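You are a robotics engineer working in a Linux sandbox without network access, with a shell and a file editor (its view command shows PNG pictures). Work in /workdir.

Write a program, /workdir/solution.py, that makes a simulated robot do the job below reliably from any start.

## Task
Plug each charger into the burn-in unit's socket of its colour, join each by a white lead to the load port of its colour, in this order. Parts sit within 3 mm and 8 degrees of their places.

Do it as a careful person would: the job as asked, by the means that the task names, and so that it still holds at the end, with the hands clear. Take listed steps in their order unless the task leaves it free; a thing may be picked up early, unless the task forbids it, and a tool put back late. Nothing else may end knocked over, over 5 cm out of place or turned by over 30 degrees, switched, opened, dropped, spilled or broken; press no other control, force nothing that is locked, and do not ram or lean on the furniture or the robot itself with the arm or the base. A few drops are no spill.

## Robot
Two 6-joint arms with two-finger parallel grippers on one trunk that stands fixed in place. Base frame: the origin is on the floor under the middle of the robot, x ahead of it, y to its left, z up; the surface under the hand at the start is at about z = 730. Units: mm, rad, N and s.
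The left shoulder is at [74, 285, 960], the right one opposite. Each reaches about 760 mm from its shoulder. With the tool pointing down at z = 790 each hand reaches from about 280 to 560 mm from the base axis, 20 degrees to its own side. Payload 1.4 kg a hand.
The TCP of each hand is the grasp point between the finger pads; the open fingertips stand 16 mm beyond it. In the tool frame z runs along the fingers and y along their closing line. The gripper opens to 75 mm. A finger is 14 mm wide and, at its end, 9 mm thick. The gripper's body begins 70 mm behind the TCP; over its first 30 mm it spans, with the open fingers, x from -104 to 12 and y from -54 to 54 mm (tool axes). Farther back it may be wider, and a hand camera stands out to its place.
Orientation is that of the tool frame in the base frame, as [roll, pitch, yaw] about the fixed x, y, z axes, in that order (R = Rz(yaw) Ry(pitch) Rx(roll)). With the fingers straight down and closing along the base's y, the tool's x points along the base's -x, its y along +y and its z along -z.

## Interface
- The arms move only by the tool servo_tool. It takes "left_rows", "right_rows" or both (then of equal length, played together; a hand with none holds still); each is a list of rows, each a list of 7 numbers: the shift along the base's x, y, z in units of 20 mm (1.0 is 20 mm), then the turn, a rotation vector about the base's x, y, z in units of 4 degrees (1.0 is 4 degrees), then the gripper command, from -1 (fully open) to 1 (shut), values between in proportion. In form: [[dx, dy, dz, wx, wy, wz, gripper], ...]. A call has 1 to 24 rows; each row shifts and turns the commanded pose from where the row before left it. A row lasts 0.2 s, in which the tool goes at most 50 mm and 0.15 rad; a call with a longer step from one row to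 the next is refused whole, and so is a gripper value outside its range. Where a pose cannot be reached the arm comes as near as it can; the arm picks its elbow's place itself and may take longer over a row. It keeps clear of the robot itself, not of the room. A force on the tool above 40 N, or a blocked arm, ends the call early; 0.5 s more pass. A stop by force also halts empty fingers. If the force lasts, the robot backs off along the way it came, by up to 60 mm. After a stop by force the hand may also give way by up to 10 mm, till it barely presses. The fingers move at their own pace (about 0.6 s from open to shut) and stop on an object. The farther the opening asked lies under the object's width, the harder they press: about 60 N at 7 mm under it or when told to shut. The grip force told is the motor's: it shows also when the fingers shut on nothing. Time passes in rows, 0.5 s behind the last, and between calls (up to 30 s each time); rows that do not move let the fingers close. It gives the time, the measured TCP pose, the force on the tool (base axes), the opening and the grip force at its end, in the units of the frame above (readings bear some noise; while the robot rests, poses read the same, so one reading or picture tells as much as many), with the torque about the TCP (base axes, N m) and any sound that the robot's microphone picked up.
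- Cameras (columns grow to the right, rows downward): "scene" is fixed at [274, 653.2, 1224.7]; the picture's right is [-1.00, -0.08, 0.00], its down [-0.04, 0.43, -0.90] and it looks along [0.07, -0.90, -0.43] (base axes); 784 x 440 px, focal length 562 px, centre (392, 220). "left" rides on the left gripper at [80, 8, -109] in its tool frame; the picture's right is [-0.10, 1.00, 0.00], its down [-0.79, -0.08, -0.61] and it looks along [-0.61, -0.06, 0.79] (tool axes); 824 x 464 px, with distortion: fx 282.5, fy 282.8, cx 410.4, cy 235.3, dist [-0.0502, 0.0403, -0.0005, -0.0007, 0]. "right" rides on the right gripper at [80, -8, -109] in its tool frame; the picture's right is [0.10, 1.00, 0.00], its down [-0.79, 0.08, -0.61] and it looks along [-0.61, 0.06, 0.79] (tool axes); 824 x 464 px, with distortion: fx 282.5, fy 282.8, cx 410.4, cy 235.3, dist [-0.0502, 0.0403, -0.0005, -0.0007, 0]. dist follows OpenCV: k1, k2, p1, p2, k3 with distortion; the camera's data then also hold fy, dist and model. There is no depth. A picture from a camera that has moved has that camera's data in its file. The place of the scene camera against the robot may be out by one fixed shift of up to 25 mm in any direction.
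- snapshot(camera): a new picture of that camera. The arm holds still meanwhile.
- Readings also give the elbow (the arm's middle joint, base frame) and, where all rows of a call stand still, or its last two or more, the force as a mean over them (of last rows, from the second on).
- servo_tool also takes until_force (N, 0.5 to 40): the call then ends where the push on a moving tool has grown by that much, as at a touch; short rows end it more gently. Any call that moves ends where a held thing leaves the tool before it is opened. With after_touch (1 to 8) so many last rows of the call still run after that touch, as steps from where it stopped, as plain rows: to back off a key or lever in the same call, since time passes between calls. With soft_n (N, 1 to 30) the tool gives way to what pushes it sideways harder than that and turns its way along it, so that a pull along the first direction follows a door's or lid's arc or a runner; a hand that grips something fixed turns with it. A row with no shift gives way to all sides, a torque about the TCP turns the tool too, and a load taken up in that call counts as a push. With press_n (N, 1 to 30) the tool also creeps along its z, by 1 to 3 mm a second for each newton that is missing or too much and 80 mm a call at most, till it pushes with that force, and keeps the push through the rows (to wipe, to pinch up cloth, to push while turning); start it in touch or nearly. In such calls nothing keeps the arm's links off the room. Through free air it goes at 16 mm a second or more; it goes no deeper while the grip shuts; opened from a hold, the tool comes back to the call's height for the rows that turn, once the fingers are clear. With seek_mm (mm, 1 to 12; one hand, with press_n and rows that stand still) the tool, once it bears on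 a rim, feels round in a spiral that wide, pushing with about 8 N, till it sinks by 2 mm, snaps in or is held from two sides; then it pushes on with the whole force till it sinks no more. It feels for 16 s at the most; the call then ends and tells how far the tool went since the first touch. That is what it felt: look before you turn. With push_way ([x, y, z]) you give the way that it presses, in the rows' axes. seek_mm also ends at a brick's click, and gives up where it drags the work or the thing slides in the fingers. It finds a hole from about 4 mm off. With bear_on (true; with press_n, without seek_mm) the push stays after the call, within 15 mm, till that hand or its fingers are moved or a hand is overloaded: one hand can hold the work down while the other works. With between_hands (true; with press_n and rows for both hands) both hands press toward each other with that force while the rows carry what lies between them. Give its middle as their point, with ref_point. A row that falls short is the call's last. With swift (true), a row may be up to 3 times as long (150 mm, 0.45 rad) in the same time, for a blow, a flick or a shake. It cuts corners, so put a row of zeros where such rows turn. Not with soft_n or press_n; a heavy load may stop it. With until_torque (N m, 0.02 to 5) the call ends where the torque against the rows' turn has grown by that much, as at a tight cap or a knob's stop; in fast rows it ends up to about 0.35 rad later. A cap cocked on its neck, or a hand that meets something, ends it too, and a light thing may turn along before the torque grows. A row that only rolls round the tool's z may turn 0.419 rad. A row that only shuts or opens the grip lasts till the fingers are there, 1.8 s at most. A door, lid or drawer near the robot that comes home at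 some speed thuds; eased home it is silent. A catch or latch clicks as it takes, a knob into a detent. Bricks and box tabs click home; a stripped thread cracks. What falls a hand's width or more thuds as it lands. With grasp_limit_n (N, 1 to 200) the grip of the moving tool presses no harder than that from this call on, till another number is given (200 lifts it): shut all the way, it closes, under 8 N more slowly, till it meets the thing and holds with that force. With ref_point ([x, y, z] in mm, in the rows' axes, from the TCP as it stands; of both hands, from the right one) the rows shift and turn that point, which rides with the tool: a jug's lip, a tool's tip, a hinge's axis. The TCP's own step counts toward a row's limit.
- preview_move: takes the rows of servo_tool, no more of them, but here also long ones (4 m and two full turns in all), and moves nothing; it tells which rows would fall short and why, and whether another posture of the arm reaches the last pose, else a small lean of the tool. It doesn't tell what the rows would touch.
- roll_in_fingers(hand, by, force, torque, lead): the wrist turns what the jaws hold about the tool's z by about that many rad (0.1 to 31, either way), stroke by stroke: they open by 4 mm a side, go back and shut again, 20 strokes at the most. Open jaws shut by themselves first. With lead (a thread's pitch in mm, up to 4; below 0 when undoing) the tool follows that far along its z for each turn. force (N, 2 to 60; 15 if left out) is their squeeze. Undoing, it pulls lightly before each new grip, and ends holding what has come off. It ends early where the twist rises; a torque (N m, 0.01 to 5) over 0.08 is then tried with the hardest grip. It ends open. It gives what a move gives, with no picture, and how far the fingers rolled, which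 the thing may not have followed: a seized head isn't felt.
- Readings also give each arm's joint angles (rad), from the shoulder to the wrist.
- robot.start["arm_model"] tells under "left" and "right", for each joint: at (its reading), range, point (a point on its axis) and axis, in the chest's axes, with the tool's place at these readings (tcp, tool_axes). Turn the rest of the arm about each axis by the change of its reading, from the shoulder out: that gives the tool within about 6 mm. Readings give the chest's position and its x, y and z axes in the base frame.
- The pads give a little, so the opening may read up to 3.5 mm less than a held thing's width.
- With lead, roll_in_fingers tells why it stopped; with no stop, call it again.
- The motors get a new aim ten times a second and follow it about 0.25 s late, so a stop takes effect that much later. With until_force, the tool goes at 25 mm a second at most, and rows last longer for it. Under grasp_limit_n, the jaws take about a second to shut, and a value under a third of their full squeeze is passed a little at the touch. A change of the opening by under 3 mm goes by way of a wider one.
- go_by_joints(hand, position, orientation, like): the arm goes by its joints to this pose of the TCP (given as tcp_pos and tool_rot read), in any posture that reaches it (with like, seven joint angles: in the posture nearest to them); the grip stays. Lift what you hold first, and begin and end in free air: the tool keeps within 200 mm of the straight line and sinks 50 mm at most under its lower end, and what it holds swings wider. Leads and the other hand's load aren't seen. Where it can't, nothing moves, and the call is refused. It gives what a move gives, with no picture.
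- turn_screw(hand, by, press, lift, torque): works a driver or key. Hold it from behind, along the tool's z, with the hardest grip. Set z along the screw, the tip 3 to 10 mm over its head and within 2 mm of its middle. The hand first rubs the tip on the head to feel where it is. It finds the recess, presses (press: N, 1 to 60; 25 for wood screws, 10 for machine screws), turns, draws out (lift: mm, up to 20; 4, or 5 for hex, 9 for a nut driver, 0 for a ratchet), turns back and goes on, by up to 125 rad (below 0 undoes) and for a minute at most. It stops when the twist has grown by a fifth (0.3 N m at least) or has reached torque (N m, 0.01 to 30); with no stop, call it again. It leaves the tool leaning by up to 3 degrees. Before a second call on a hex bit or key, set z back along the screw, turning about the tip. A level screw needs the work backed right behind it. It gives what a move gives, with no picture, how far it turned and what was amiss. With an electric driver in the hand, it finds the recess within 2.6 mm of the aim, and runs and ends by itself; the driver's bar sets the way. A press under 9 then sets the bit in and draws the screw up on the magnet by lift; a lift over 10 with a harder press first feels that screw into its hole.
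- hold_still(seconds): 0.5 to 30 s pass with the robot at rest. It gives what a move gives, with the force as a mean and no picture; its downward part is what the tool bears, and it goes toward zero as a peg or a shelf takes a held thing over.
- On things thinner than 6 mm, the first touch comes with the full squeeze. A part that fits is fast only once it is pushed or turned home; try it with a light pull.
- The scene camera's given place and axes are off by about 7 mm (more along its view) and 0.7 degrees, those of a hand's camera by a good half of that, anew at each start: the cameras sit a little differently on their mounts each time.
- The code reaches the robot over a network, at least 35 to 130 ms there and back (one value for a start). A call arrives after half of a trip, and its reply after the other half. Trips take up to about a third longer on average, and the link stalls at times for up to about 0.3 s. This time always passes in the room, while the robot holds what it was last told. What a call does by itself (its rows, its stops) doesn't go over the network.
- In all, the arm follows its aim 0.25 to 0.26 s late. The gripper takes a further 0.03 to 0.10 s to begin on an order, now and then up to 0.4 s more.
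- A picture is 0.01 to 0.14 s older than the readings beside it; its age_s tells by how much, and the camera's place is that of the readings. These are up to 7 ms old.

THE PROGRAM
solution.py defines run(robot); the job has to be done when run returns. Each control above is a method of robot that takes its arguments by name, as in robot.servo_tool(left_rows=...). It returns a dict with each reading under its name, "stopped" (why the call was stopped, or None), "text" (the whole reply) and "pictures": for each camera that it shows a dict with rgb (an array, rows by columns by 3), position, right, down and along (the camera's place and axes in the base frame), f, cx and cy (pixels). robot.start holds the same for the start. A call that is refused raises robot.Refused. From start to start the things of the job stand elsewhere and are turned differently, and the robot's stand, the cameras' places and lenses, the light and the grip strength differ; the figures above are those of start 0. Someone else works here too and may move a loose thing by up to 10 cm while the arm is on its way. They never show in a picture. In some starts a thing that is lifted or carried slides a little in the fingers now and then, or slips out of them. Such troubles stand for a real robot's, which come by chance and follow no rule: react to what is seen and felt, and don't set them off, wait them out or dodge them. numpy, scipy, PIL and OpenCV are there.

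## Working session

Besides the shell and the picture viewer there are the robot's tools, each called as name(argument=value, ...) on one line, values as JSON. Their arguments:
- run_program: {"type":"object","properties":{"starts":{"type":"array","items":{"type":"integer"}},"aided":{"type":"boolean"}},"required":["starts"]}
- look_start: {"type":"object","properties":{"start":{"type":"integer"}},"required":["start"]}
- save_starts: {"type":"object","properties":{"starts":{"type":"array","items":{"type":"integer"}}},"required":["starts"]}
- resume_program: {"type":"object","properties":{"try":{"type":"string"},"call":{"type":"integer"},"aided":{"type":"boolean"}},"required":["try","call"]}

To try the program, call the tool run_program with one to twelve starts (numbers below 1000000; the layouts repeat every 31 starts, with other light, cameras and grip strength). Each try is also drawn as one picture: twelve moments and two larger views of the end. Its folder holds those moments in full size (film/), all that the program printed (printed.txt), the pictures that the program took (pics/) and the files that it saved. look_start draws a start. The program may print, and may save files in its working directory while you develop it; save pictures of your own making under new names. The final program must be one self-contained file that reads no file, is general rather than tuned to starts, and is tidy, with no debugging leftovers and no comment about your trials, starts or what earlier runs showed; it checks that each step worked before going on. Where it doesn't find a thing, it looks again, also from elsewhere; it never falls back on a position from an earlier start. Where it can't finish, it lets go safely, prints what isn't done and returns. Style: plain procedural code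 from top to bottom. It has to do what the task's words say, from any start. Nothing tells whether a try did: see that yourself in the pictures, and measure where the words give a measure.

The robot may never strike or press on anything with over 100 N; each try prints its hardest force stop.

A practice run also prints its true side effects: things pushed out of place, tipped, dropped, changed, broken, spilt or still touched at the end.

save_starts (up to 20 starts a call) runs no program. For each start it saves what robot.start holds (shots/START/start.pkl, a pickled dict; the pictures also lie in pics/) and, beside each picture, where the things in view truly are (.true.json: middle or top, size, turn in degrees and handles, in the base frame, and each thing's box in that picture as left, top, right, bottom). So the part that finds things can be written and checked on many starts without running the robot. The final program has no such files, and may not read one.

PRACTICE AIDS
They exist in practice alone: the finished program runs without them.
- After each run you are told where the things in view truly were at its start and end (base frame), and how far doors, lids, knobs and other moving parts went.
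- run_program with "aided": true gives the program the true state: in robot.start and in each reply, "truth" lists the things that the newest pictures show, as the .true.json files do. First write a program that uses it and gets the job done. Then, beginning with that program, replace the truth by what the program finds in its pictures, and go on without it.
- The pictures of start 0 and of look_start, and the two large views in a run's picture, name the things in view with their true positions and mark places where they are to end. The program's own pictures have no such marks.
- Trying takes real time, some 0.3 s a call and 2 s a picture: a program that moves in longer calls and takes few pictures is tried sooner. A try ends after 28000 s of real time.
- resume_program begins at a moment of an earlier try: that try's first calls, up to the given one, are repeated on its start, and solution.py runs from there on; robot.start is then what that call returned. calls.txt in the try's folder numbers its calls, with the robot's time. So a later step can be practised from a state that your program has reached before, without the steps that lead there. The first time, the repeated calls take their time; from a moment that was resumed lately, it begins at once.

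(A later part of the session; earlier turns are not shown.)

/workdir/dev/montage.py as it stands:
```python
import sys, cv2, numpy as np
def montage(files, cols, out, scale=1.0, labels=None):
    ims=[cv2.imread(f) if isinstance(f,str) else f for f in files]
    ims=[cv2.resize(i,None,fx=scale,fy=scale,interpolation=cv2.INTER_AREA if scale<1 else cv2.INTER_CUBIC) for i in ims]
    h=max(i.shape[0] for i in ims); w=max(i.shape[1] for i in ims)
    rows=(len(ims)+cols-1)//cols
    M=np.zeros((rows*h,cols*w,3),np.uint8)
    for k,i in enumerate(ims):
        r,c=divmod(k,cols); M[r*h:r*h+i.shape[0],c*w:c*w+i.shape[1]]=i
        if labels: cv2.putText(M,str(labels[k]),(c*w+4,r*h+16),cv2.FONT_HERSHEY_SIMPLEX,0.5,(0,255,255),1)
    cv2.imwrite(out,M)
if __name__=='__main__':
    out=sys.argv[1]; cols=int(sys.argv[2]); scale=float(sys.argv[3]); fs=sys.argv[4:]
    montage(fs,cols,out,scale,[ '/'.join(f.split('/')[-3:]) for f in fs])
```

```bash
cd /workdir; ls runs; cat $(ls -d runs/* | tail -1)/out.txt
```

```text
002_start1
003_start0
005_start1
005_start6
006_start0
006_start1
006_start6
007_start1
(0, 0, 0) (0, 0, 0) moved [0. 0. 0.] [ 0.    0.06 -0.06] F [-11.47, -0.45, -5.77] [-0.02, 0.36, -0.03] [([491.0, -369.0, 766.0], -91.0, 74)] time_s: 36.2
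(5, 0, 0) (0, 0, 0) moved [ 0.8 -0.1  0.1] [0.15 1.08 0.03] F [-13.75, -0.74, -2.87] [-0.02, 0.35, -0.06] [([492.0, -369.0, 766.0], -91.0, 73)] time_s: 37.5
(10, 0, 0) (0, 0, 0) moved [ 4.5 -0.1 -0.1] [ 0.16  1.31 -0.2 ] F [-14.15, -1.1, -2.62] [0.07, 0.27, -0.04] [([495.0, -369.0, 765.0], -91.0, 72)] time_s: 38.9
(15, 0, 0) (0, 0, 0) moved [ 5.4 -0.2  0.1] [ 0.3   2.11 -0.17] F [-15.59, -0.99, -0.04] [0.0, 0.24, -0.03] [([496.0, -369.0, 766.0], -91.0, 71)] time_s: 40.3
(20, 0, 0) (0, 0, 0) moved [6.1 0.  1. ] [ 0.24  3.2  -0.2 ] F [-16.31, -1.47, 1.28] [0.01, 0.15, -0.08] [([496.0, -369.0, 766.0], -91.0, 70)] time_s: 41.7
(25, 0, 0) (0, 0, 0) moved [6.8 0.2 1.1] [ 0.38  4.   -0.29] F [-18.31, -1.23, 4.19] [-0.01, 0.04, -0.03] [([496.0, -369.0, 767.0], -91.0, 69)] time_s: 43.1
(30, 0, 0) (0, 0, 0) moved [7.5 0.3 1.5] [ 0.31  4.86 -0.26] F [-19.13, -1.35, 5.37] [0.01, 0.0, -0.02] [([497.0, -369.0, 767.0], -91.0, 69)] time_s: 44.5
(0, 0, 0) (0, 0, 0) moved [ 4.  -0.5 -1. ] [-0.19 -0.62 -0.39] F [-3.42, -1.86, -3.42] [0.05, 0.29, -0.09] [([496.0, -369.0, 765.0], -91.0, 74)] time_s: 46.8
(10, 0, 6.0) (0, -2.2, 0) moved [ 5.1 -0.1 -0.5] [-0.2  -0.79 -0.39] F [-9.94, -1.24, -8.66] [0.02, 0.44, -0.08] [([496.0, -369.0, 765.0], -91.0, 74)] time_s: 48.6
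(20, 0, 12.0) (0, -4.4, 0) moved [ 6.1 -0.4  1.7] [-0.14 -0.8  -0.49] F [-12.45, -0.45, -9.08] [0.02, 0.47, -0.05] [([496.0, -369.0, 766.0], -91.0, 72)] time_s: 50.4
(30, 0, 18.0) (0, -6.6, 0) moved [7.1 0.5 3.4] [ 0.02 -0.8  -0.44] F [-13.01, -2.08, -8.42] [0.05, 0.45, -0.05] [([496.0, -369.0, 767.0], -91.0, 69)] time_s: 52.2
(40, 0, 24.0) (0, -8.8, 0) moved [8.  0.6 3.6] [ 0.02 -0.92 -0.61] F [-16.18, -2.16, -7.94] [-0.01, 0.46, -0.05] [([496.0, -369.0, 767.0], -91.0, 69)] time_s: 54.0
(50, 0, 30.0) (0, -11.0, 0) moved [9.1 0.4 5.4] [ 0.07 -0.92 -0.6 ] F [-18.13, -1.31, -8.55] [-0.04, 0.51, -0.04] [([497.0, -369.0, 768.0], -91.0, 67)] time_s: 55.7
(60, 0, 36.0) (0, -13.2, 0) moved [10.7  0.5  8.2] [ 0.19 -0.7  -0.79] F [-23.49, -1.25, -7.05] [-0.09, 0.53, -0.05] [([497.0, -369.0, 770.0], -91.0, 62)] time_s: 57.5
(0, 0, 0) (0, 0, 0) moved [ 5.3 -0.6  5.1] [ 0.06 -1.04 -0.83] F [-7.42, -0.72, 7.86] [-0.01, -0.04, -0.06] [([497.0, -369.0, 769.0], -91.0, 63)] time_s: 61.5
(0, 5, 0) (0, 0, 0) moved [5.5 1.  4.7] [-0.43 -1.19 -0.58] F [-7.74, -3.9, 8.57] [0.15, -0.01, -0.13] [([496.0, -369.0, 769.0], -91.0, 64)] time_s: 62.9
(0, 10, 0) (0, 0, 0) moved [5.6 2.3 4.9] [-1.36 -1.26 -0.81] F [-8.04, -5.35, 6.87] [0.17, -0.06, -0.2] [([496.0, -369.0, 769.0], -92.0, 64)] time_s: 64.3
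(0, -5, 0) (0, 0, 0) moved [ 4.9 -2.5  5. ] [ 0.71 -1.35 -0.5 ] F [-12.81, 1.62, 4.05] [-0.09, 0.05, -0.01] [([496.0, -370.0, 769.0], -91.0, 64)] time_s: 66.0
(0, -10, 0) (0, 0, 0) moved [ 4.8 -4.9  5.1] [ 1.31 -1.26 -0.14] F [-12.75, 2.3, 3.46] [-0.18, 0.08, 0.05] [([496.0, -370.0, 769.0], -90.0, 64)] time_s: 67.4
(0, 0, 0) (0, 0, 0) moved [ 5.3 -0.7  4.9] [ 0.34 -1.1   0.29] F [-7.62, -2.58, 6.64] [-0.02, 0.06, -0.01] [([496.0, -370.0, 769.0], -90.0, 64)] time_s: 69.0
(0, 0, 5) (0, 0, 0) moved [ 5.9 -0.7  6.2] [ 0.23 -1.21  0.14] F [-9.87, -1.71, -0.85] [0.0, 0.27, -0.03] [([496.0, -370.0, 769.0], -90.0, 64)] time_s: 70.4
(0, 0, 10) (0, 0, 0) moved [ 6.  -0.7  7.4] [ 0.23 -1.21  0.14] F [-7.83, -1.41, -6.32] [0.01, 0.37, -0.06] [([496.0, -370.0, 769.0], -90.0, 63)] time_s: 71.8
(0, 0, -5) (0, 0, 0) moved [ 5.  -0.7  4. ] [ 0.18 -0.98  0.13] F [-11.85, -1.84, 11.68] [0.06, -0.12, -0.05] [([496.0, -370.0, 769.0], -90.0, 64)] time_s: 73.5
(0, 0, -10) (0, 0, 0) moved [ 4.1 -0.4  0.5] [ 0.19 -0.7   0.12] F [-12.55, -1.65, 15.57] [-0.02, -0.19, -0.03] [([496.0, -370.0, 767.0], -91.0, 68)] time_s: 74.9
(0, 0, 0) (0, 0, 0) moved [ 5.1 -0.8  2.3] [ 0.18 -0.92  0.01] F [-11.02, -0.72, 3.14] [-0.01, 0.1, 0.02] [([496.0, -370.0, 767.0], -91.0, 68)] time_s: 76.5
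```

```bash
cd /workdir; ls dev runs; cat dev/vis.py
```

```text
dev:
a.png
a1.png
a1narrow.png
a1wide.png
a6.png
a6narrow.png
a6wide.png
b.png
ctl.py
dv.py
exp.py
fitparts.py
fitplugs.py
fitunit.py
fitunit2.py
kin.py
lib0.py
m.png
montage.py
o1.txt
o2.txt
rec.py
t1.py
unitviews.pkl
v0.py
views_005_start1.pkl
views_005_start6.pkl
vis.py

runs:
002_start1
003_start0
005_start1
005_start6
006_start0
006_start1
006_start6
007_start1
import cv2
import numpy as np
from scipy.spatial.transform import Rotation

# ---------------------------------------------------------------- poses

def pose(shift=(0, 0, 0), turn=(0, 0, 0)):
    """A 4 x 4 pose from a shift (mm) and a rotation vector (degrees)."""
    T = np.eye(4)
    T[:3, :3] = Rotation.from_rotvec(np.array(turn, float), degrees=True).as_matrix()
    T[:3, 3] = shift
    return T


def inv(T):
    return np.linalg.inv(T)


def apply(T, points):
    return np.asarray(points, float) @ T[:3, :3].T + T[:3, 3]


def six(T):
    """Shift and rotation vector of a pose, as six numbers."""
    return np.r_[T[:3, 3], Rotation.from_matrix(T[:3, :3]).as_rotvec(degrees=True)]


def unit_length(v):
    return v / np.maximum(np.linalg.norm(v, axis=-1, keepdims=True), 1e-9)

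# ---------------------------------------------------------------- pictures

def project(pic, points):
    """Pixels of points given in the camera's frame."""
    z = np.maximum(points[..., 2], 5.0)
    x, y = np.clip(points[..., 0] / z, -3, 3), np.clip(points[..., 1] / z, -3, 3)
    k1, k2, p1, p2, k3 = pic["dist"]
    r2 = x * x + y * y
    radial = 1 + r2 * (k1 + r2 * (k2 + r2 * k3))
    u = x * radial + 2 * p1 * x * y + p2 * (r2 + 2 * x * x)
    v = y * radial + p1 * (r2 + 2 * y * y) + 2 * p2 * x * y
    return np.stack([pic["f"] * u + pic["cx"] - 0.5, pic["fy"] * v + pic["cy"] - 0.5], -1)


def rays(pic, pixels):
    """Directions of sight through pixels, in the camera's frame."""
    lens = np.array([[pic["f"], 0, pic["cx"] - 0.5], [0, pic["fy"], pic["cy"] - 0.5], [0, 0, 1]])
    flat = cv2.undistortPoints(np.array(pixels, float).reshape(-1, 1, 2), lens, np.array(pic["dist"], float))
    return np.c_[flat.reshape(-1, 2), np.ones(len(flat))]


def sample(image, pixels):
    """Values of an image at a two-dimensional array of pixels."""
    pixels = pixels.astype(np.float32)
    return cv2.remap(image, pixels[..., 0], pixels[..., 1], cv2.INTER_CUBIC, borderMode=cv2.BORDER_REPLICATE)


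def in_picture(pic, pixels, margin=3):
    rows, columns = pic["rgb"].shape[:2]
    return np.all((pixels >= margin) & (pixels < [columns - margin, rows - margin]), axis=-1)


def add_layers(pic):
    """Grey images in each of which one kind of surface stands out bright."""
    rgb = cv2.GaussianBlur(pic["rgb"].astype(np.float32), (0, 0), 0.6)
    r, g, b = cv2.split(rgb)
    low, high = np.minimum(np.minimum(r, g), b), np.maximum(np.maximum(r, g), b)
    pic["layers"] = {"white": low, "bright": high, "dark": -high,
                     "yellow": r - b, "orange": r - b, "pink": r - g, "purple": b - g, "blue": b - g}

# ---------------------------------------------------------------- outlines

def rectangle(x, y, z, width, height, corner, step, hole=False):
    """Points on the straight sides of a rectangle across x, and their outward directions."""
    points, outward = [], []
    for side in (-1, 1):
        for length, along, out in ((width, (0, 1, 0), (0, 0, side * height / 2)), (height, (0, 0, 1), (0, side * width / 2, 0))):
            n = max(2, round((length - 2 * corner) / step))
            t = ((np.arange(n) + 0.5) / n - 0.5) * (length - 2 * corner)
            points.append(np.add((x, y, z), out) + np.outer(t, along))
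            outward.append(np.tile(np.sign(out), (n, 1)))
    return np.vstack(points), np.vstack(outward) * (-1.0 if hole else 1.0)


def flat_edges(pic, T, points, outward):
    """Edges that are drawn on a face across x: their points and their outward directions in the picture."""
    here = project(pic, apply(T, points))
    along = project(pic, apply(T, points + 0.1 * np.cross(outward, (1, 0, 0)))) - here
    out = project(pic, apply(T, points + 0.1 * outward)) - here
    normals = unit_length(along[:, ::-1] * (1, -1))
    return points, normals * np.sign(np.sum(normals * out, 1))[:, None]


def silhouette(pic, T, vertices, step=1.5):
    """The outline of a convex body: its points and their outward directions in the picture."""
    pixels = project(pic, apply(T, vertices))
    ring = cv2.convexHull(pixels.astype(np.float32), returnPoints=False).ravel()
    sides = np.roll(pixels[ring], -1, 0) - pixels[ring]
    lengths = np.linalg.norm(sides, axis=1)
    ends = np.cumsum(lengths)
    at = np.linspace(0, ends[-1], int(np.clip(ends[-1] / step, 12, 300)), endpoint=False)
    k = np.searchsorted(ends, at, side="right")
    rest = ((ends[k] - at) / lengths[k])[:, None]
    points = vertices[ring[k]] * rest + vertices[np.roll(ring, -1)[k]] * (1 - rest)
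    return points, unit_length(sides[k][:, ::-1] * (1, -1))


def rounded_body(rings, width, height, corner):
    """Vertices of a body along x with a rounded cross-section; rings holds (x, inset)."""
    angles = np.radians(np.linspace(0, 90, 7 if corner > 4 else 4))
    vertices = []
    for x, inset in rings:
        radius = max(corner - inset, 0.0)
        y = width / 2 - inset - radius + radius * np.cos(angles)
        z = height / 2 - inset - radius + radius * np.sin(angles)
        vertices += [np.c_[np.full(len(y), x), sy * y, sz * z] for sy in (-1, 1) for sz in (-1, 1)]
    return np.vstack(vertices)


def find_edges(pic, layer, pixels, normals, reach):
    """For each outline point: how far out the layer drops most steeply, and by how much per pixel."""
    steps = np.arange(-reach - 1, reach + 1.01, 0.5)
    profile = sample(pic["layers"][layer], pixels[:, None] + steps[:, None] * normals[:, None])
    drop = profile[:, :-2] - profile[:, 2:]
    peak = (drop[:, 1:-1] >= drop[:, :-2]) & (drop[:, 1:-1] > drop[:, 2:])
    steps = steps[2:-2]
    merit = drop[:, 1:-1] * peak * (1 - 0.5 * (steps / reach) ** 2)
    if layer == "white":
        merit = merit / (profile[:, 4:] + 10)
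    k = np.argmax(merit, axis=1)
    i = np.arange(len(k))
    before, top, after = drop[i, k], drop[i, k + 1], drop[i, k + 2]
    between = np.clip(0.5 * (before - after) / np.minimum(before - 2 * top + after, -1e-6), -1, 1)
    return steps[k] + 0.5 * between, top * peak[i, k] * in_picture(pic, pixels)


def fit(pic, outline, T, expected, spread, reaches):
    """Refine the pose T of a thing in the camera's frame till its outline lies on the picture's edges.

    The thing is expected at a pose, give or take spread (mm and degrees, in its own axes).
    Returns the pose and the share of the outline that agrees with the picture.
    """
    nudges = [pose(v[:3], v[3:]) for v in 0.01 * np.eye(6)]
    spread = np.array(spread, float)
    for reach in reaches:
        points, normals, targets, weights, shown = [], [], [], [], 0
        for layer, X, N in outline(pic, T):
            if len(X):
                pixels = project(pic, apply(T, X))
                shift, drop = find_edges(pic, layer, pixels, N, reach)
                shown += in_picture(pic, pixels).sum()
                points.append(X), normals.append(N), targets.append(pixels + shift[:, None] * N)
                weights.append(np.clip((drop - 2.5) / 6, 0, 1))
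        X, N, target, weight = np.vstack(points), np.vstack(normals), np.vstack(targets), np.concatenate(weights)
        for scale in (reach / 2, reach / 4, max(reach / 6, 0.35)):
            pixels = project(pic, apply(T, X))
            miss = np.sum((target - pixels) * N, 1)
            J = np.stack([np.sum((project(pic, apply(T @ d, X)) - pixels) * N, 1) / 0.01 for d in nudges], 1)
            w = weight / (1 + (miss / scale) ** 2) ** 2
            step = np.linalg.solve(J.T @ (J * w[:, None]) + np.diag(spread ** -2),
                                   J.T @ (w * miss) - six(inv(expected) @ T) / spread ** 2)
            T = T @ pose(step[:3], step[3:])
    return T, np.sum(weight * (np.abs(miss) < 0.7)) / max(shown, 1)

# ---------------------------------------------------------------- the things' shapes

BAY_PITCH = 104.0
LOAD_OFFSET = -48.1
PORT_HEIGHT = 26.7
BAYS = [(2 - k) * BAY_PITCH for k in range(5)]
HUES = {"orange": 22, "yellow": 48, "blue": 220, "purple": 275, "pink": 340}
CHARGER_LENGTH = 44.1
PLUG_LENGTH = 25.0
SIZES = {"charger": (38.0, 20.0), "wide": (17.0, 11.0), "narrow": (13.0, 10.0)}


def joined(pieces):
    return np.vstack([p[0] for p in pieces]), np.vstack([p[1] for p in pieces])


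PLATE_EDGES = joined([edge for y in BAYS for edge in (
    rectangle(0, y, PORT_HEIGHT, 46.4, 26.5, 4.5, 4), rectangle(0, y + LOAD_OFFSET, PORT_HEIGHT, 20.5, 16.2, 3, 3),
    rectangle(0, y - 6.35, PORT_HEIGHT, 2.7, 7.6, 1, 3, True), rectangle(0, y + 6.35, PORT_HEIGHT, 2.7, 7.6, 1, 3, True),
    rectangle(0, y + LOAD_OFFSET, PORT_HEIGHT, 9.65, 3.6, 1.2, 2, True))]
    + [(np.array([(0, y, PORT_HEIGHT + 47.6) for y in range(-284, 250, 7)]), np.tile((0, 0, -1.0), (77, 1)))])
PANEL_EDGES = joined([rectangle(0, y - 18.1, PORT_HEIGHT + 4.15, 96.2, 52.0, 5, 6) for y in BAYS])
CHARGER_BODY = rounded_body([(0, 2), (-0.6, 0.6), (-2, 0), (3 - CHARGER_LENGTH, 0)], 39.1, 20.1, 10.05)
CHARGER_CAP = rounded_body([(3 - CHARGER_LENGTH, 1.3), (0.5 - CHARGER_LENGTH, 1.3), (-CHARGER_LENGTH, 1.8)], 39.1, 20.1, 10.05)
CHARGER_PORT = rectangle(-CHARGER_LENGTH, 0, 0, 13.0, 5.3, 0.7, 0.7, True)
PLUG_RINGS = [(0, 1.5), (-0.45, 0.45), (-1.5, 0), (1.5 - PLUG_LENGTH, 0), (0.45 - PLUG_LENGTH, 0.45), (-PLUG_LENGTH, 1.5)]
PLUG_BODIES = {kind: rounded_body(PLUG_RINGS, *SIZES[kind], 1.5) for kind in ("wide", "narrow")}
FINGER = np.array([(6.5, 0, 16), (6.5, 2.6, 16), (-6.5, 0, 16), (-6.5, 2.6, 16), (-21, 0, -8), (8.5, 0, -8), (8.5, 8, -8)])


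def unit_outline(pic, T):
    return [("white", *flat_edges(pic, T, *PLATE_EDGES)), ("bright", *flat_edges(pic, T, *PANEL_EDGES))]


def charger_outline(colour):
    def outline(pic, T):
        X, N = silhouette(pic, T, CHARGER_BODY)
        body = X[:, 0] > 3.5 - CHARGER_LENGTH
        if inv(T)[0, 3] > -CHARGER_LENGTH - 10:
            return [(colour, X, N)]
        Y, M = silhouette(pic, T, CHARGER_CAP)
        cap = Y[:, 0] < 0.6 - CHARGER_LENGTH
        return [(colour, X[body], N[body]), ("white", Y[cap], M[cap]), ("white", *flat_edges(pic, T, *CHARGER_PORT))]
    return outline


def plug_outline(kind):
    def outline(pic, T):
        X, N = silhouette(pic, T, PLUG_BODIES[kind], 1.0)
        return [("white", X, N)]
    return outline


def finger_outline(opening):
    def outline(pic, T):
        edges = [silhouette(pic, T, (FINGER + (0, opening / 2, 0)) * (1, side, 1), 0.7) for side in (-1, 1)]
        return [("dark", X[X[:, 2] > -5], N[X[:, 2] > -5]) for X, N in edges]
    return outline


def slide_onto(pic, outline, T, span):
    """Shift a pose across the picture, by up to span pixels, to where its outline meets the most edges."""
    grid = np.mgrid[-span:span + 1:2, -span:span + 1:2].reshape(2, -1).T
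    score = np.zeros(len(grid))
    for layer, X, N in outline(pic, T):
        pixels = project(pic, apply(T, X))
        seen = in_picture(pic, pixels)
        if seen.any():
            spots = pixels[seen][None] + grid[:, None]
            image = pic["layers"][layer]
            score += np.clip(sample(image, spots - 1.2 * N[seen]) - sample(image, spots + 1.2 * N[seen]), -10, 20).sum(1)
    shift = grid[np.argmax(score)]
    return pose(turn=np.degrees([-shift[1] / pic["f"], shift[0] / pic["f"], 0])) @ T


def told_camera(pic):
    """The camera's pose in the base frame, as the robot tells it."""
    T = pose(pic["position"])
    T[:3, :3] = Rotation.from_matrix(np.column_stack([pic["right"], pic["down"], pic["along"]])).as_matrix()
    return T


def socket_plates(pic, facing):
    """Middles, in the camera's frame, of the pale plates that show two slots."""
    found = []
    for level in np.geomspace(30, 220, 14):
        contours, tree = cv2.findContours(np.uint8(pic["layers"]["white"] > level), cv2.RETR_CCOMP, cv2.CHAIN_APPROX_NONE)
        holes = np.bincount(tree[0][:, 3] + 1, minlength=len(contours) + 1)[1:] if contours else []
        for k in np.flatnonzero(np.equal(holes, 2)):
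            sight = rays(pic, contours[k])
            hull = cv2.convexHull(np.float32(sight[:, :2]))
            area = cv2.contourArea(np.float32(sight[:, :2]))
            if area * pic["f"] ** 2 > 200 and area > 0.9 * cv2.contourArea(hull):
                m = cv2.moments(hull)
                ray = np.array([m["m10"] / m["m00"], m["m01"] / m["m00"], 1])
                place = ray * np.sqrt(1130 * abs(ray @ facing) / area)
                if all(np.linalg.norm(place - other) > 40 for other in found):
                    found.append(place)
    return found


def search_unit(pic):
    """The unit's pose in the camera's frame, found without knowing where it stands, and how well it fits."""
    ahead, left, up = told_camera(pic)[:3, :3]
    plates = sorted(socket_plates(pic, ahead), key=lambda p: -p @ left)
    best = (None, 0.0)
    for k, first in enumerate(plates):
        for last in plates[k + 1:]:
            apart = np.linalg.norm(first - last) / BAY_PITCH
            bays = round(apart)
            y = unit_length(first - last)
            if not 1 <= bays <= 4 or abs(apart / bays - 1) > 0.12 or y @ left < 0.85:
                continue
            T = np.eye(4)
            x = unit_length(np.cross(y, up))
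            T[:3, :3] = np.column_stack([x, y, np.cross(x, y)])
            for bay in BAYS[:5 - bays]:
                T[:3, 3] = first * bays / apart - T[:3, :3] @ (0, bay, PORT_HEIGHT)
                result = fit(pic, unit_outline, T, T, (30, 30, 30, 5, 5, 8), (5, 3, 2, 1.5))
                best = max(best, result, key=lambda r: r[1])
    return best
```

```bash
cd /workdir; cat dev/ctl.py dev/rec.py dev/exp.py dev/dv.py
```

```text
# ---------------------------------------------------------------- arms

TILT = 30.0


def tool_pose(shift, tilt=TILT, yaw=0.0):
    """The tool with its fingers down, leaning ahead by tilt."""
    return pose(shift, (0, 0, yaw)) @ pose(turn=(0, 180 - tilt, 0))


def take_readings(arm, reply):
    name = arm["name"]
    arm["read"] = pose(reply[name + "_tcp_pos"])
    arm["read"][:3, :3] = Rotation.from_euler("xyz", reply[name + "_tool_rot"]).as_matrix()
    arm["opening"] = reply[name + "_grip_width"]
    arm["force"] = np.array(reply[name + "_contact_force"])


def new_arm(robot, name):
    arm = {"robot": robot, "name": name, "grip": -1.0, "fixes": []}
    take_readings(arm, robot.start)
    arm["aim"] = arm["read"].copy()
    return arm


def play(arm, rows, **options):
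    reply = arm["robot"].servo_tool(**{arm["name"] + "_rows": rows}, **options)
    take_readings(arm, reply)
    return reply


def go_base(arm, goal, step=30.0, rest=1, **options):
    """Go straight to a pose in the base frame; False if the move was stopped."""
    shift = goal[:3, 3] - arm["aim"][:3, 3]
    turn = six(goal @ inv(arm["aim"]))[3:]
    n = int(min(24 - rest, max(1, np.ceil(np.linalg.norm(shift) / step), np.ceil(np.linalg.norm(turn) / 6))))
    rows = [[*(shift / n / 20), *(turn / n / 4), arm["grip"]]] * n + [[0] * 6 + [arm["grip"]]] * rest
    reply = play(arm, rows, **options)
    arm["aim"] = arm["read"].copy() if reply["stopped"] else goal.copy()
    return not reply["stopped"]


def set_opening(arm, opening, **options):
    arm["grip"] = float(np.clip(1 - opening / 37.5, -1, 1))
    play(arm, [[0] * 6 + [arm["grip"]]] * 2, **options)


def note_fix(arm, true):
    """Remember where the tool truly was at this reading, and from all such pairs how the unit is turned."""
    arm["fixes"].append((arm["read"], true))
    read, seen = (np.array([complex(*pair[k][:2, 3]) for pair in arm["fixes"]]) for k in (0, 1))
    by_sight = np.exp(1j * np.radians(six(true @ inv(arm["read"]))[5]))
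    by_travel = np.vdot(read - read.mean(), seen - seen.mean())
    arm["heading"] = pose(turn=(0, 0, np.degrees(np.angle(by_travel + 3000 * by_sight))))[:3, :3]


def in_unit(arm, T=None):
    """Where the tool truly is in the unit's frame at a reading (by default the newest one)."""
    T = arm["read"] if T is None else T
    read, true = arm["fixes"][-1]
    result = pose(true[:3, 3] + arm["heading"] @ (T[:3, 3] - read[:3, 3]))
    result[:3, :3] = true[:3, :3] @ read[:3, :3].T @ T[:3, :3]
    return result


def in_base(arm, T):
    """The reading at which the tool truly stands at a pose in the unit's frame."""
    read, true = arm["fixes"][-1]
    result = pose(read[:3, 3] + arm["heading"].T @ (T[:3, 3] - true[:3, 3]))
    result[:3, :3] = read[:3, :3] @ true[:3, :3].T @ T[:3, :3]
    return result


def go(arm, goal, **options):
    return go_base(arm, in_base(arm, goal), **options)


def photo(arm):
    pic = dict(arm["robot"].snapshot(camera=arm["name"])["pictures"][arm["name"]])
    add_layers(pic)
    return pic


def look(arm):
    """A picture, with the camera's pose in the unit's frame as the unit's face shows it."""
    pic = photo(arm)
    expected = inv(in_unit(arm) @ arm["mount"])
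    T, share = fit(pic, unit_outline, slide_onto(pic, unit_outline, expected, 24), expected, (15, 15, 15, 2, 2, 2), (4, 3, 2, 1.5))
    pic["fixed"] = share > 0.25
    print('   look', round(share, 2), six(inv(inv(expected)) @ inv(T)))
    if pic["fixed"]:
        note_fix(arm, inv(T) @ inv(arm["mount"]))
    pic["camera"] = in_unit(arm) @ arm["mount"]
    return pic


def get_bearings(arm):
    side = 1 if arm["name"] == "left" else -1
    go_base(arm, tool_pose((380, 190 * side, 890), 50, -30 * (side > 0)), rest=3)
    pic = photo(arm)
    told = inv(told_camera(pic)) @ arm["read"]
    outline = finger_outline(arm["opening"])
    T, share = fit(pic, outline, slide_onto(pic, outline, told, 30), told, (8, 8, 8, 0.3, 0.3, 0.3), (4, 3, 2, 1.5))
    arm["mount"] = inv(T)
    U, q = search_unit(pic)
    print('fingers', share, six(inv(told) @ T), 'unit', q, six(told_camera(pic) @ U))
    note_fix(arm, inv(U) @ T)
    pic["camera"] = inv(U)
    return pic

import pickle, time, os
np.set_printoptions(precision=2, suppress=True, linewidth=200)
class Rec:
    def __init__(s,robot):
        s.robot=robot; s.start=robot.start; s.Refused=robot.Refused; s.log=[]; s.n=0
    def __getattr__(s,name):
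        f=getattr(s.robot,name)
        def call(**k):
            r=f(**k); s.n+=1; s.last=r
            s.log.append((name,k,{a:(b if a!='pictures' else {c:{x:y for x,y in p.items() if x!='rgb'} for c,p in b.items()}) for a,b in r.items()}))
            return r
        return call
def save_state(name,rb,**k):
    arms=k['arms']; k['arms']={h:{x:y for x,y in a.items() if x!='robot'} for h,a in arms.items()}
    pickle.dump(k,open(name+'.pkl','wb')); print('STATE',name,'call',rb.n)
def load_state(f,rb):
    k=pickle.load(open(f,'rb'))
    for a in k['arms'].values(): a['robot']=rb
    return k
def run(robot):
    rb=Rec(robot)
    try: work(rb)
    finally: pickle.dump((dict(rb.start,pictures=None),rb.log),open('log.pkl','wb'))
def truth(rb,name):
    return [(t['centre'],t.get('yaw'),t.get('tilt')) for t in rb.last.get('truth',[]) if name in t['name']]
def short(r,h='right'):
    return '| '.join(l for l in r['text'].split('\n') if not l.startswith(('left_','right_','chest','right joints','left joints')))

def work(rb):
    st=load_state('/workdir/runs/006_start1/s1.pkl',rb); R=st['arms']['right']
    take_readings(R,rb.start); R['aim']=R['read'].copy(); A=R['aim'].copy()
    f=open('out.txt','w'); data=[]
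    def step(d,w=(0,0,0)):
        T=pose(turn=w)@A; T[:3,3]=A[:3,3]+d
        go_base(R,T,rest=3,step=5)
        r=rb.last; data.append((R['aim'].copy(),R['read'].copy(),r['right_joint angles'],r.get('right_mean force'),r['right_ft_torque']))
        print(d,w,'moved',R['read'][:3,3]-A[:3,3],six(R['read']@inv(A))[3:],'F',r.get('right_mean force'),r['right_ft_torque'],truth(rb,'pink'),short(r),file=f)
    for x in (0,5,10,15,20,25,30): step((x,0,0))
    step((0,0,0))
    for x in (10,20,30,40,50,60): step((x,0,0.6*x),(0,-x*0.22,0))
    step((0,0,0))
    for y in (5,10,-5,-10,0): step((0,y,0))
    for z in (5,10,-5,-10,0): step((0,0,z))
    pickle.dump(data,open('data.pkl','wb')); f.close()
import sys,json,pickle,glob
sys.path.insert(0,'/workdir/dev')
from vis import *
from montage import montage
np.set_printoptions(precision=2, suppress=True, linewidth=200)
def load(f):
    d=json.load(open(f[:-4]+'.json')); d['rgb']=cv2.imread(f)[:,:,::-1].copy()
    for k in ('position','right','down','along'): d[k]=np.array(d[k],float)
    add_layers(d); return d
def overlay(pic,items,s=6,pad=14,size=None,gamma=0.8):
    P=[project(pic,apply(T,X)) for T,X in items]
    A=np.vstack(P); A=A[in_picture(pic,A,0)]
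    lo=np.maximum(A.min(0)-pad,0).astype(int); hi=(A.max(0)+pad).astype(int)
    im=pic['rgb'][lo[1]:hi[1],lo[0]:hi[0],::-1]
    if size: s=min(size[0]/im.shape[1],size[1]/im.shape[0])
    im=cv2.resize((255*(im/255.)**gamma).astype('u1'),None,fx=s,fy=s,interpolation=cv2.INTER_CUBIC)
    for k,p in enumerate(P):
        for u in p: cv2.circle(im,tuple((((u-lo+0.5)*s-0.5)*16).astype(int).tolist()),16,[(0,0,255),(255,255,0),(0,255,0),(255,0,255)][k%4],-1,cv2.LINE_AA,4)
    return im[::-1,::-1].copy()
```

```bash
cd /workdir; cat runs/007_start1/out.txt | cut -c1-260; ls runs/006_start1 runs/006_start1/pics | head -80; cat runs/006_start1/printed.txt | cut -c1-250 | head -80; cat dev/kin.py
```

```text
(0, 0, 0) (0, 0, 0) moved [0. 0. 0.] [ 0.    0.06 -0.06] F [-11.47, -0.45, -5.77] [-0.02, 0.36, -0.03] [([491.0, -369.0, 766.0], -91.0, 74)] time_s: 36.2
(5, 0, 0) (0, 0, 0) moved [ 0.8 -0.1  0.1] [0.15 1.08 0.03] F [-13.75, -0.74, -2.87] [-0.02, 0.35, -0.06] [([492.0, -369.0, 766.0], -91.0, 73)] time_s: 37.5
(10, 0, 0) (0, 0, 0) moved [ 4.5 -0.1 -0.1] [ 0.16  1.31 -0.2 ] F [-14.15, -1.1, -2.62] [0.07, 0.27, -0.04] [([495.0, -369.0, 765.0], -91.0, 72)] time_s: 38.9
(15, 0, 0) (0, 0, 0) moved [ 5.4 -0.2  0.1] [ 0.3   2.11 -0.17] F [-15.59, -0.99, -0.04] [0.0, 0.24, -0.03] [([496.0, -369.0, 766.0], -91.0, 71)] time_s: 40.3
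(20, 0, 0) (0, 0, 0) moved [6.1 0.  1. ] [ 0.24  3.2  -0.2 ] F [-16.31, -1.47, 1.28] [0.01, 0.15, -0.08] [([496.0, -369.0, 766.0], -91.0, 70)] time_s: 41.7
(25, 0, 0) (0, 0, 0) moved [6.8 0.2 1.1] [ 0.38  4.   -0.29] F [-18.31, -1.23, 4.19] [-0.01, 0.04, -0.03] [([496.0, -369.0, 767.0], -91.0, 69)] time_s: 43.1
(30, 0, 0) (0, 0, 0) moved [7.5 0.3 1.5] [ 0.31  4.86 -0.26] F [-19.13, -1.35, 5.37] [0.01, 0.0, -0.02] [([497.0, -369.0, 767.0], -91.0, 69)] time_s: 44.5
(0, 0, 0) (0, 0, 0) moved [ 4.  -0.5 -1. ] [-0.19 -0.62 -0.39] F [-3.42, -1.86, -3.42] [0.05, 0.29, -0.09] [([496.0, -369.0, 765.0], -91.0, 74)] time_s: 46.8
(10, 0, 6.0) (0, -2.2, 0) moved [ 5.1 -0.1 -0.5] [-0.2  -0.79 -0.39] F [-9.94, -1.24, -8.66] [0.02, 0.44, -0.08] [([496.0, -369.0, 765.0], -91.0, 74)] time_s: 48.6
(20, 0, 12.0) (0, -4.4, 0) moved [ 6.1 -0.4  1.7] [-0.14 -0.8  -0.49] F [-12.45, -0.45, -9.08] [0.02, 0.47, -0.05] [([496.0, -369.0, 766.0], -91.0, 72)] time_s: 50.4
(30, 0, 18.0) (0, -6.6, 0) moved [7.1 0.5 3.4] [ 0.02 -0.8  -0.44] F [-13.01, -2.08, -8.42] [0.05, 0.45, -0.05] [([496.0, -369.0, 767.0], -91.0, 69)] time_s: 52.2
(40, 0, 24.0) (0, -8.8, 0) moved [8.  0.6 3.6] [ 0.02 -0.92 -0.61] F [-16.18, -2.16, -7.94] [-0.01, 0.46, -0.05] [([496.0, -369.0, 767.0], -91.0, 69)] time_s: 54.0
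(50, 0, 30.0) (0, -11.0, 0) moved [9.1 0.4 5.4] [ 0.07 -0.92 -0.6 ] F [-18.13, -1.31, -8.55] [-0.04, 0.51, -0.04] [([497.0, -369.0, 768.0], -91.0, 67)] time_s: 55.7
(60, 0, 36.0) (0, -13.2, 0) moved [10.7  0.5  8.2] [ 0.19 -0.7  -0.79] F [-23.49, -1.25, -7.05] [-0.09, 0.53, -0.05] [([497.0, -369.0, 770.0], -91.0, 62)] time_s: 57.5
(0, 0, 0) (0, 0, 0) moved [ 5.3 -0.6  5.1] [ 0.06 -1.04 -0.83] F [-7.42, -0.72, 7.86] [-0.01, -0.04, -0.06] [([497.0, -369.0, 769.0], -91.0, 63)] time_s: 61.5
(0, 5, 0) (0, 0, 0) moved [5.5 1.  4.7] [-0.43 -1.19 -0.58] F [-7.74, -3.9, 8.57] [0.15, -0.01, -0.13] [([496.0, -369.0, 769.0], -91.0, 64)] time_s: 62.9
(0, 10, 0) (0, 0, 0) moved [5.6 2.3 4.9] [-1.36 -1.26 -0.81] F [-8.04, -5.35, 6.87] [0.17, -0.06, -0.2] [([496.0, -369.0, 769.0], -92.0, 64)] time_s: 64.3
(0, -5, 0) (0, 0, 0) moved [ 4.9 -2.5  5. ] [ 0.71 -1.35 -0.5 ] F [-12.81, 1.62, 4.05] [-0.09, 0.05, -0.01] [([496.0, -370.0, 769.0], -91.0, 64)] time_s: 66.0
(0, -10, 0) (0, 0, 0) moved [ 4.8 -4.9  5.1] [ 1.31 -1.26 -0.14] F [-12.75, 2.3, 3.46] [-0.18, 0.08, 0.05] [([496.0, -370.0, 769.0], -90.0, 64)] time_s: 67.4
(0, 0, 0) (0, 0, 0) moved [ 5.3 -0.7  4.9] [ 0.34 -1.1   0.29] F [-7.62, -2.58, 6.64] [-0.02, 0.06, -0.01] [([496.0, -370.0, 769.0], -90.0, 64)] time_s: 69.0
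(0, 0, 5) (0, 0, 0) moved [ 5.9 -0.7  6.2] [ 0.23 -1.21  0.14] F [-9.87, -1.71, -0.85] [0.0, 0.27, -0.03] [([496.0, -370.0, 769.0], -90.0, 64)] time_s: 70.4
(0, 0, 10) (0, 0, 0) moved [ 6.  -0.7  7.4] [ 0.23 -1.21  0.14] F [-7.83, -1.41, -6.32] [0.01, 0.37, -0.06] [([496.0, -370.0, 769.0], -90.0, 63)] time_s: 71.8
(0, 0, -5) (0, 0, 0) moved [ 5.  -0.7  4. ] [ 0.18 -0.98  0.13] F [-11.85, -1.84, 11.68] [0.06, -0.12, -0.05] [([496.0, -370.0, 769.0], -90.0, 64)] time_s: 73.5
(0, 0, -10) (0, 0, 0) moved [ 4.1 -0.4  0.5] [ 0.19 -0.7   0.12] F [-12.55, -1.65, 15.57] [-0.02, -0.19, -0.03] [([496.0, -370.0, 767.0], -91.0, 68)] time_s: 74.9
(0, 0, 0) (0, 0, 0) moved [ 5.1 -0.8  2.3] [ 0.18 -0.92  0.01] F [-11.02, -0.72, 3.14] [-0.01, 0.1, 0.02] [([496.0, -370.0, 767.0], -91.0, 68)] time_s: 76.5
runs/006_start1:
calls.txt
film
film.png
log.pkl
pics
printed.txt
s1.pkl
solution.py

runs/006_start1/pics:
000_left.json
000_left.png
000_right.json
000_right.png
000_scene.json
000_scene.png
003_right.json
003_right.png
006_right.json
006_right.png
008_right.json
008_right.png
010_right.json
010_right.png
013_right.json
013_right.png
015_right.json
015_right.png
017_right.json
017_right.png
020_right.json
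020_right.png
022_right.json
022_right.png
024_right.json
024_right.png
027_right.json
027_right.png
029_scene.json
029_scene.png
032_right.json
032_right.png
035_left.json
035_left.png
fingers 0.6195286195286195 [-0.92  2.21 -4.64  0.    0.04  0.02] unit 1.0 [ 513.12 -155.08  723.2     2.02    2.24   -0.49]
   look 0.84 [-2.06 -0.23  1.15  0.2   0.66 -0.52]
part 0.9868995633187773 [ -48.83 -135.81   10.4     0.06   -0.07  -23.86] tool off [-31.23  -3.5  -38.03  -0.3   -0.44  -1.53]
   look 0.68 [-0.17 -0.43  0.72 -0.2   0.04  0.11]
part 0.9863013698630136 [ -49.5  -135.49   10.44    0.09   -0.19  -23.76] tool off [ -8.37  -1.28 -16.08  -0.32   0.27  -0.42]
   look 0.56 [-0.26 -0.31  0.27 -0.07  0.02  0.03]
part 0.9300172474462661 [ -49.35 -135.57   10.05    0.17   -0.28  -23.81] tool off [ 1.8   0.09 -2.55 -0.42  0.28 -0.5 ]
37.1 time_s: 14.5
   look 0.62 [ 0.7   0.03 -0.37 -0.02  0.12 -0.01]
held 0.8313780592081133 [ 3.49 -0.35 -0.6   0.08 -0.4  -0.71] in unit [ -48.83 -135.56    9.84    0.05   -0.51  -23.87] [([459.0, -292.0, 740.0], -114.0, 90)] F [0.6 0.1 1.6]
   look 0.7 [ 0.26  0.58 -0.73  0.61 -0.12 -0.19]
held 0.675180497863483 [ 2.83 -0.53 -0.48  0.36  0.   -0.85] in unit [ -47.76 -135.17   46.87    0.32    0.27  -24.08] [([461.0, -292.0, 777.0], -114.0, 90)] F [-0.1  0.3 -0.7]
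   look 0.8 [ 0.51  0.29 -0.64  0.06 -0.3  -0.15]
held 0.5880669567072503 [ 2.57 -0.31 -0.04  0.39 -0.36 -0.59] in unit [ -35.75 -211.14   54.3    -0.32   -0.66   -0.79] [([472.0, -373.0, 783.0], -91.0, 91)] F [-1.8  0.8  0.1]
   look 0.75 [-0.63 -0.63  0.2  -0.38  0.01  0.07]
held 0.7974726359049479 [ 3.23 -0.32 -0.65 -0.15 -0.17 -0.73] in unit [ -22.49 -207.49   27.78   -0.42    0.11   -0.03] [([485.0, -369.0, 758.0], -90.0, 90)] F [-3.7  0.4  6.2]
   look 0.75 [ 0.52 -0.38  0.43 -0.02  0.06 -0.09]
held 0.8073240209508825 [ 3.42 -0.33 -0.71 -0.05 -0.23 -0.76] in unit [ -20.15 -207.59   27.92   -0.28   -0.15   -0.01] [([487.0, -369.0, 758.0], -90.0, 90)] F [-1.   0.4  2.6]
   look 0.75 [ 0.54  0.28  0.06  0.03  0.02 -0.04]
held 0.8006208914297598 [ 3.42 -0.34 -0.72 -0.2  -0.23 -0.75] in unit [ -20.16 -207.54   27.94   -0.46   -0.13   -0.09] [([487.0, -369.0, 758.0], -90.0, 90)] F [-0.8  1.1  2.4]
STATE s1 call 21
time_s: 28.0| the right tool went since the first touch: [5.8, -0.2, 0.9]| stopped in row 3 (right hand): it sank and bears again, or is held from two sides; the commanded pose is now the measured one
   look 0.76 [-2.44 -0.96 -0.51  0.04  0.11  0.09]
held 0.8004831384729456 [ 3.22 -0.4  -0.48 -0.03 -0.57 -0.81] in unit [ -10.07 -208.18   27.33    0.12    2.56   -0.29] [([497.0, -370.0, 758.0], -90.0, 88)] F [-5.3 -0.1  4.1]
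[-11.95   1.76   3.74   0.12   2.81   0.31]
time_s: 29.4
[-11.69   1.76   3.6    0.12   2.87   0.31] [-5.   0.2  2.1]
[-11.12   1.46   3.17   0.24   2.98   0.32] [ 0.2  0.8 -0.5]
   look 0.82 [ 2.32  0.09  0.52  0.14  0.09 -0.1 ]
[([497.0, -370.0, 757.0], -91.0, 89)]
fingers 0.6047297297297297 [-0.37  0.04 -3.61  0.    0.04 -0.03] unit 0.24280597201696183 [ 527.43 -196.66  744.5    -4.06    0.93  -11.49]
import numpy as np, pickle
from scipy.spatial.transform import Rotation as Rot
class Arm:
    def __init__(s,m,chest=(0,0,960)):
        idx=[0,1,3,4,5,6]
        s.at=np.array(m['at'])[idx]; s.rng=np.array(m['range'])[idx]
        s.pt=np.array(m['point'])[idx]+chest; s.ax=np.array(m['axis'])[idx]
        s.ax/=np.linalg.norm(s.ax,axis=1)[:,None]
        s.tcp=np.array(m['tcp'])+chest; s.R=np.array(m['tool_axes']).T
    def fk(s,q):
        R=np.eye(3); t=np.zeros(3); P=[];A=[]
        for i in range(6):
            P.append(R@s.pt[i]+t); A.append(R@s.ax[i])
            Ri=Rot.from_rotvec(s.ax[i]*(q[i]-s.at[i])).as_matrix()
            t=t+R@(s.pt[i]-Ri@s.pt[i]); R=R@Ri
        p=R@s.tcp+t
        P=np.array(P);A=np.array(A)
        J=np.vstack([np.cross(A,p-P).T,A.T])
        return p,R@s.R,J,P
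    def ik(s,p,R,q=None):
        q=s.at.copy() if q is None else q.copy()
        for it in range(100):
            p0,R0,J,_=s.fk(q)
            e=np.r_[p-p0,200*Rot.from_matrix(R@R0.T).as_rotvec()]
            J=J.copy();J[3:]*=200
            dq=np.linalg.solve(J.T@J+100*np.eye(6),J.T@e)
            dq*=min(1,0.3/np.abs(dq).max())
            q=np.clip(q+dq,s.rng[:,0],s.rng[:,1])
            if np.abs(dq).max()<1e-5: break
        return q,np.linalg.norm(e)
```

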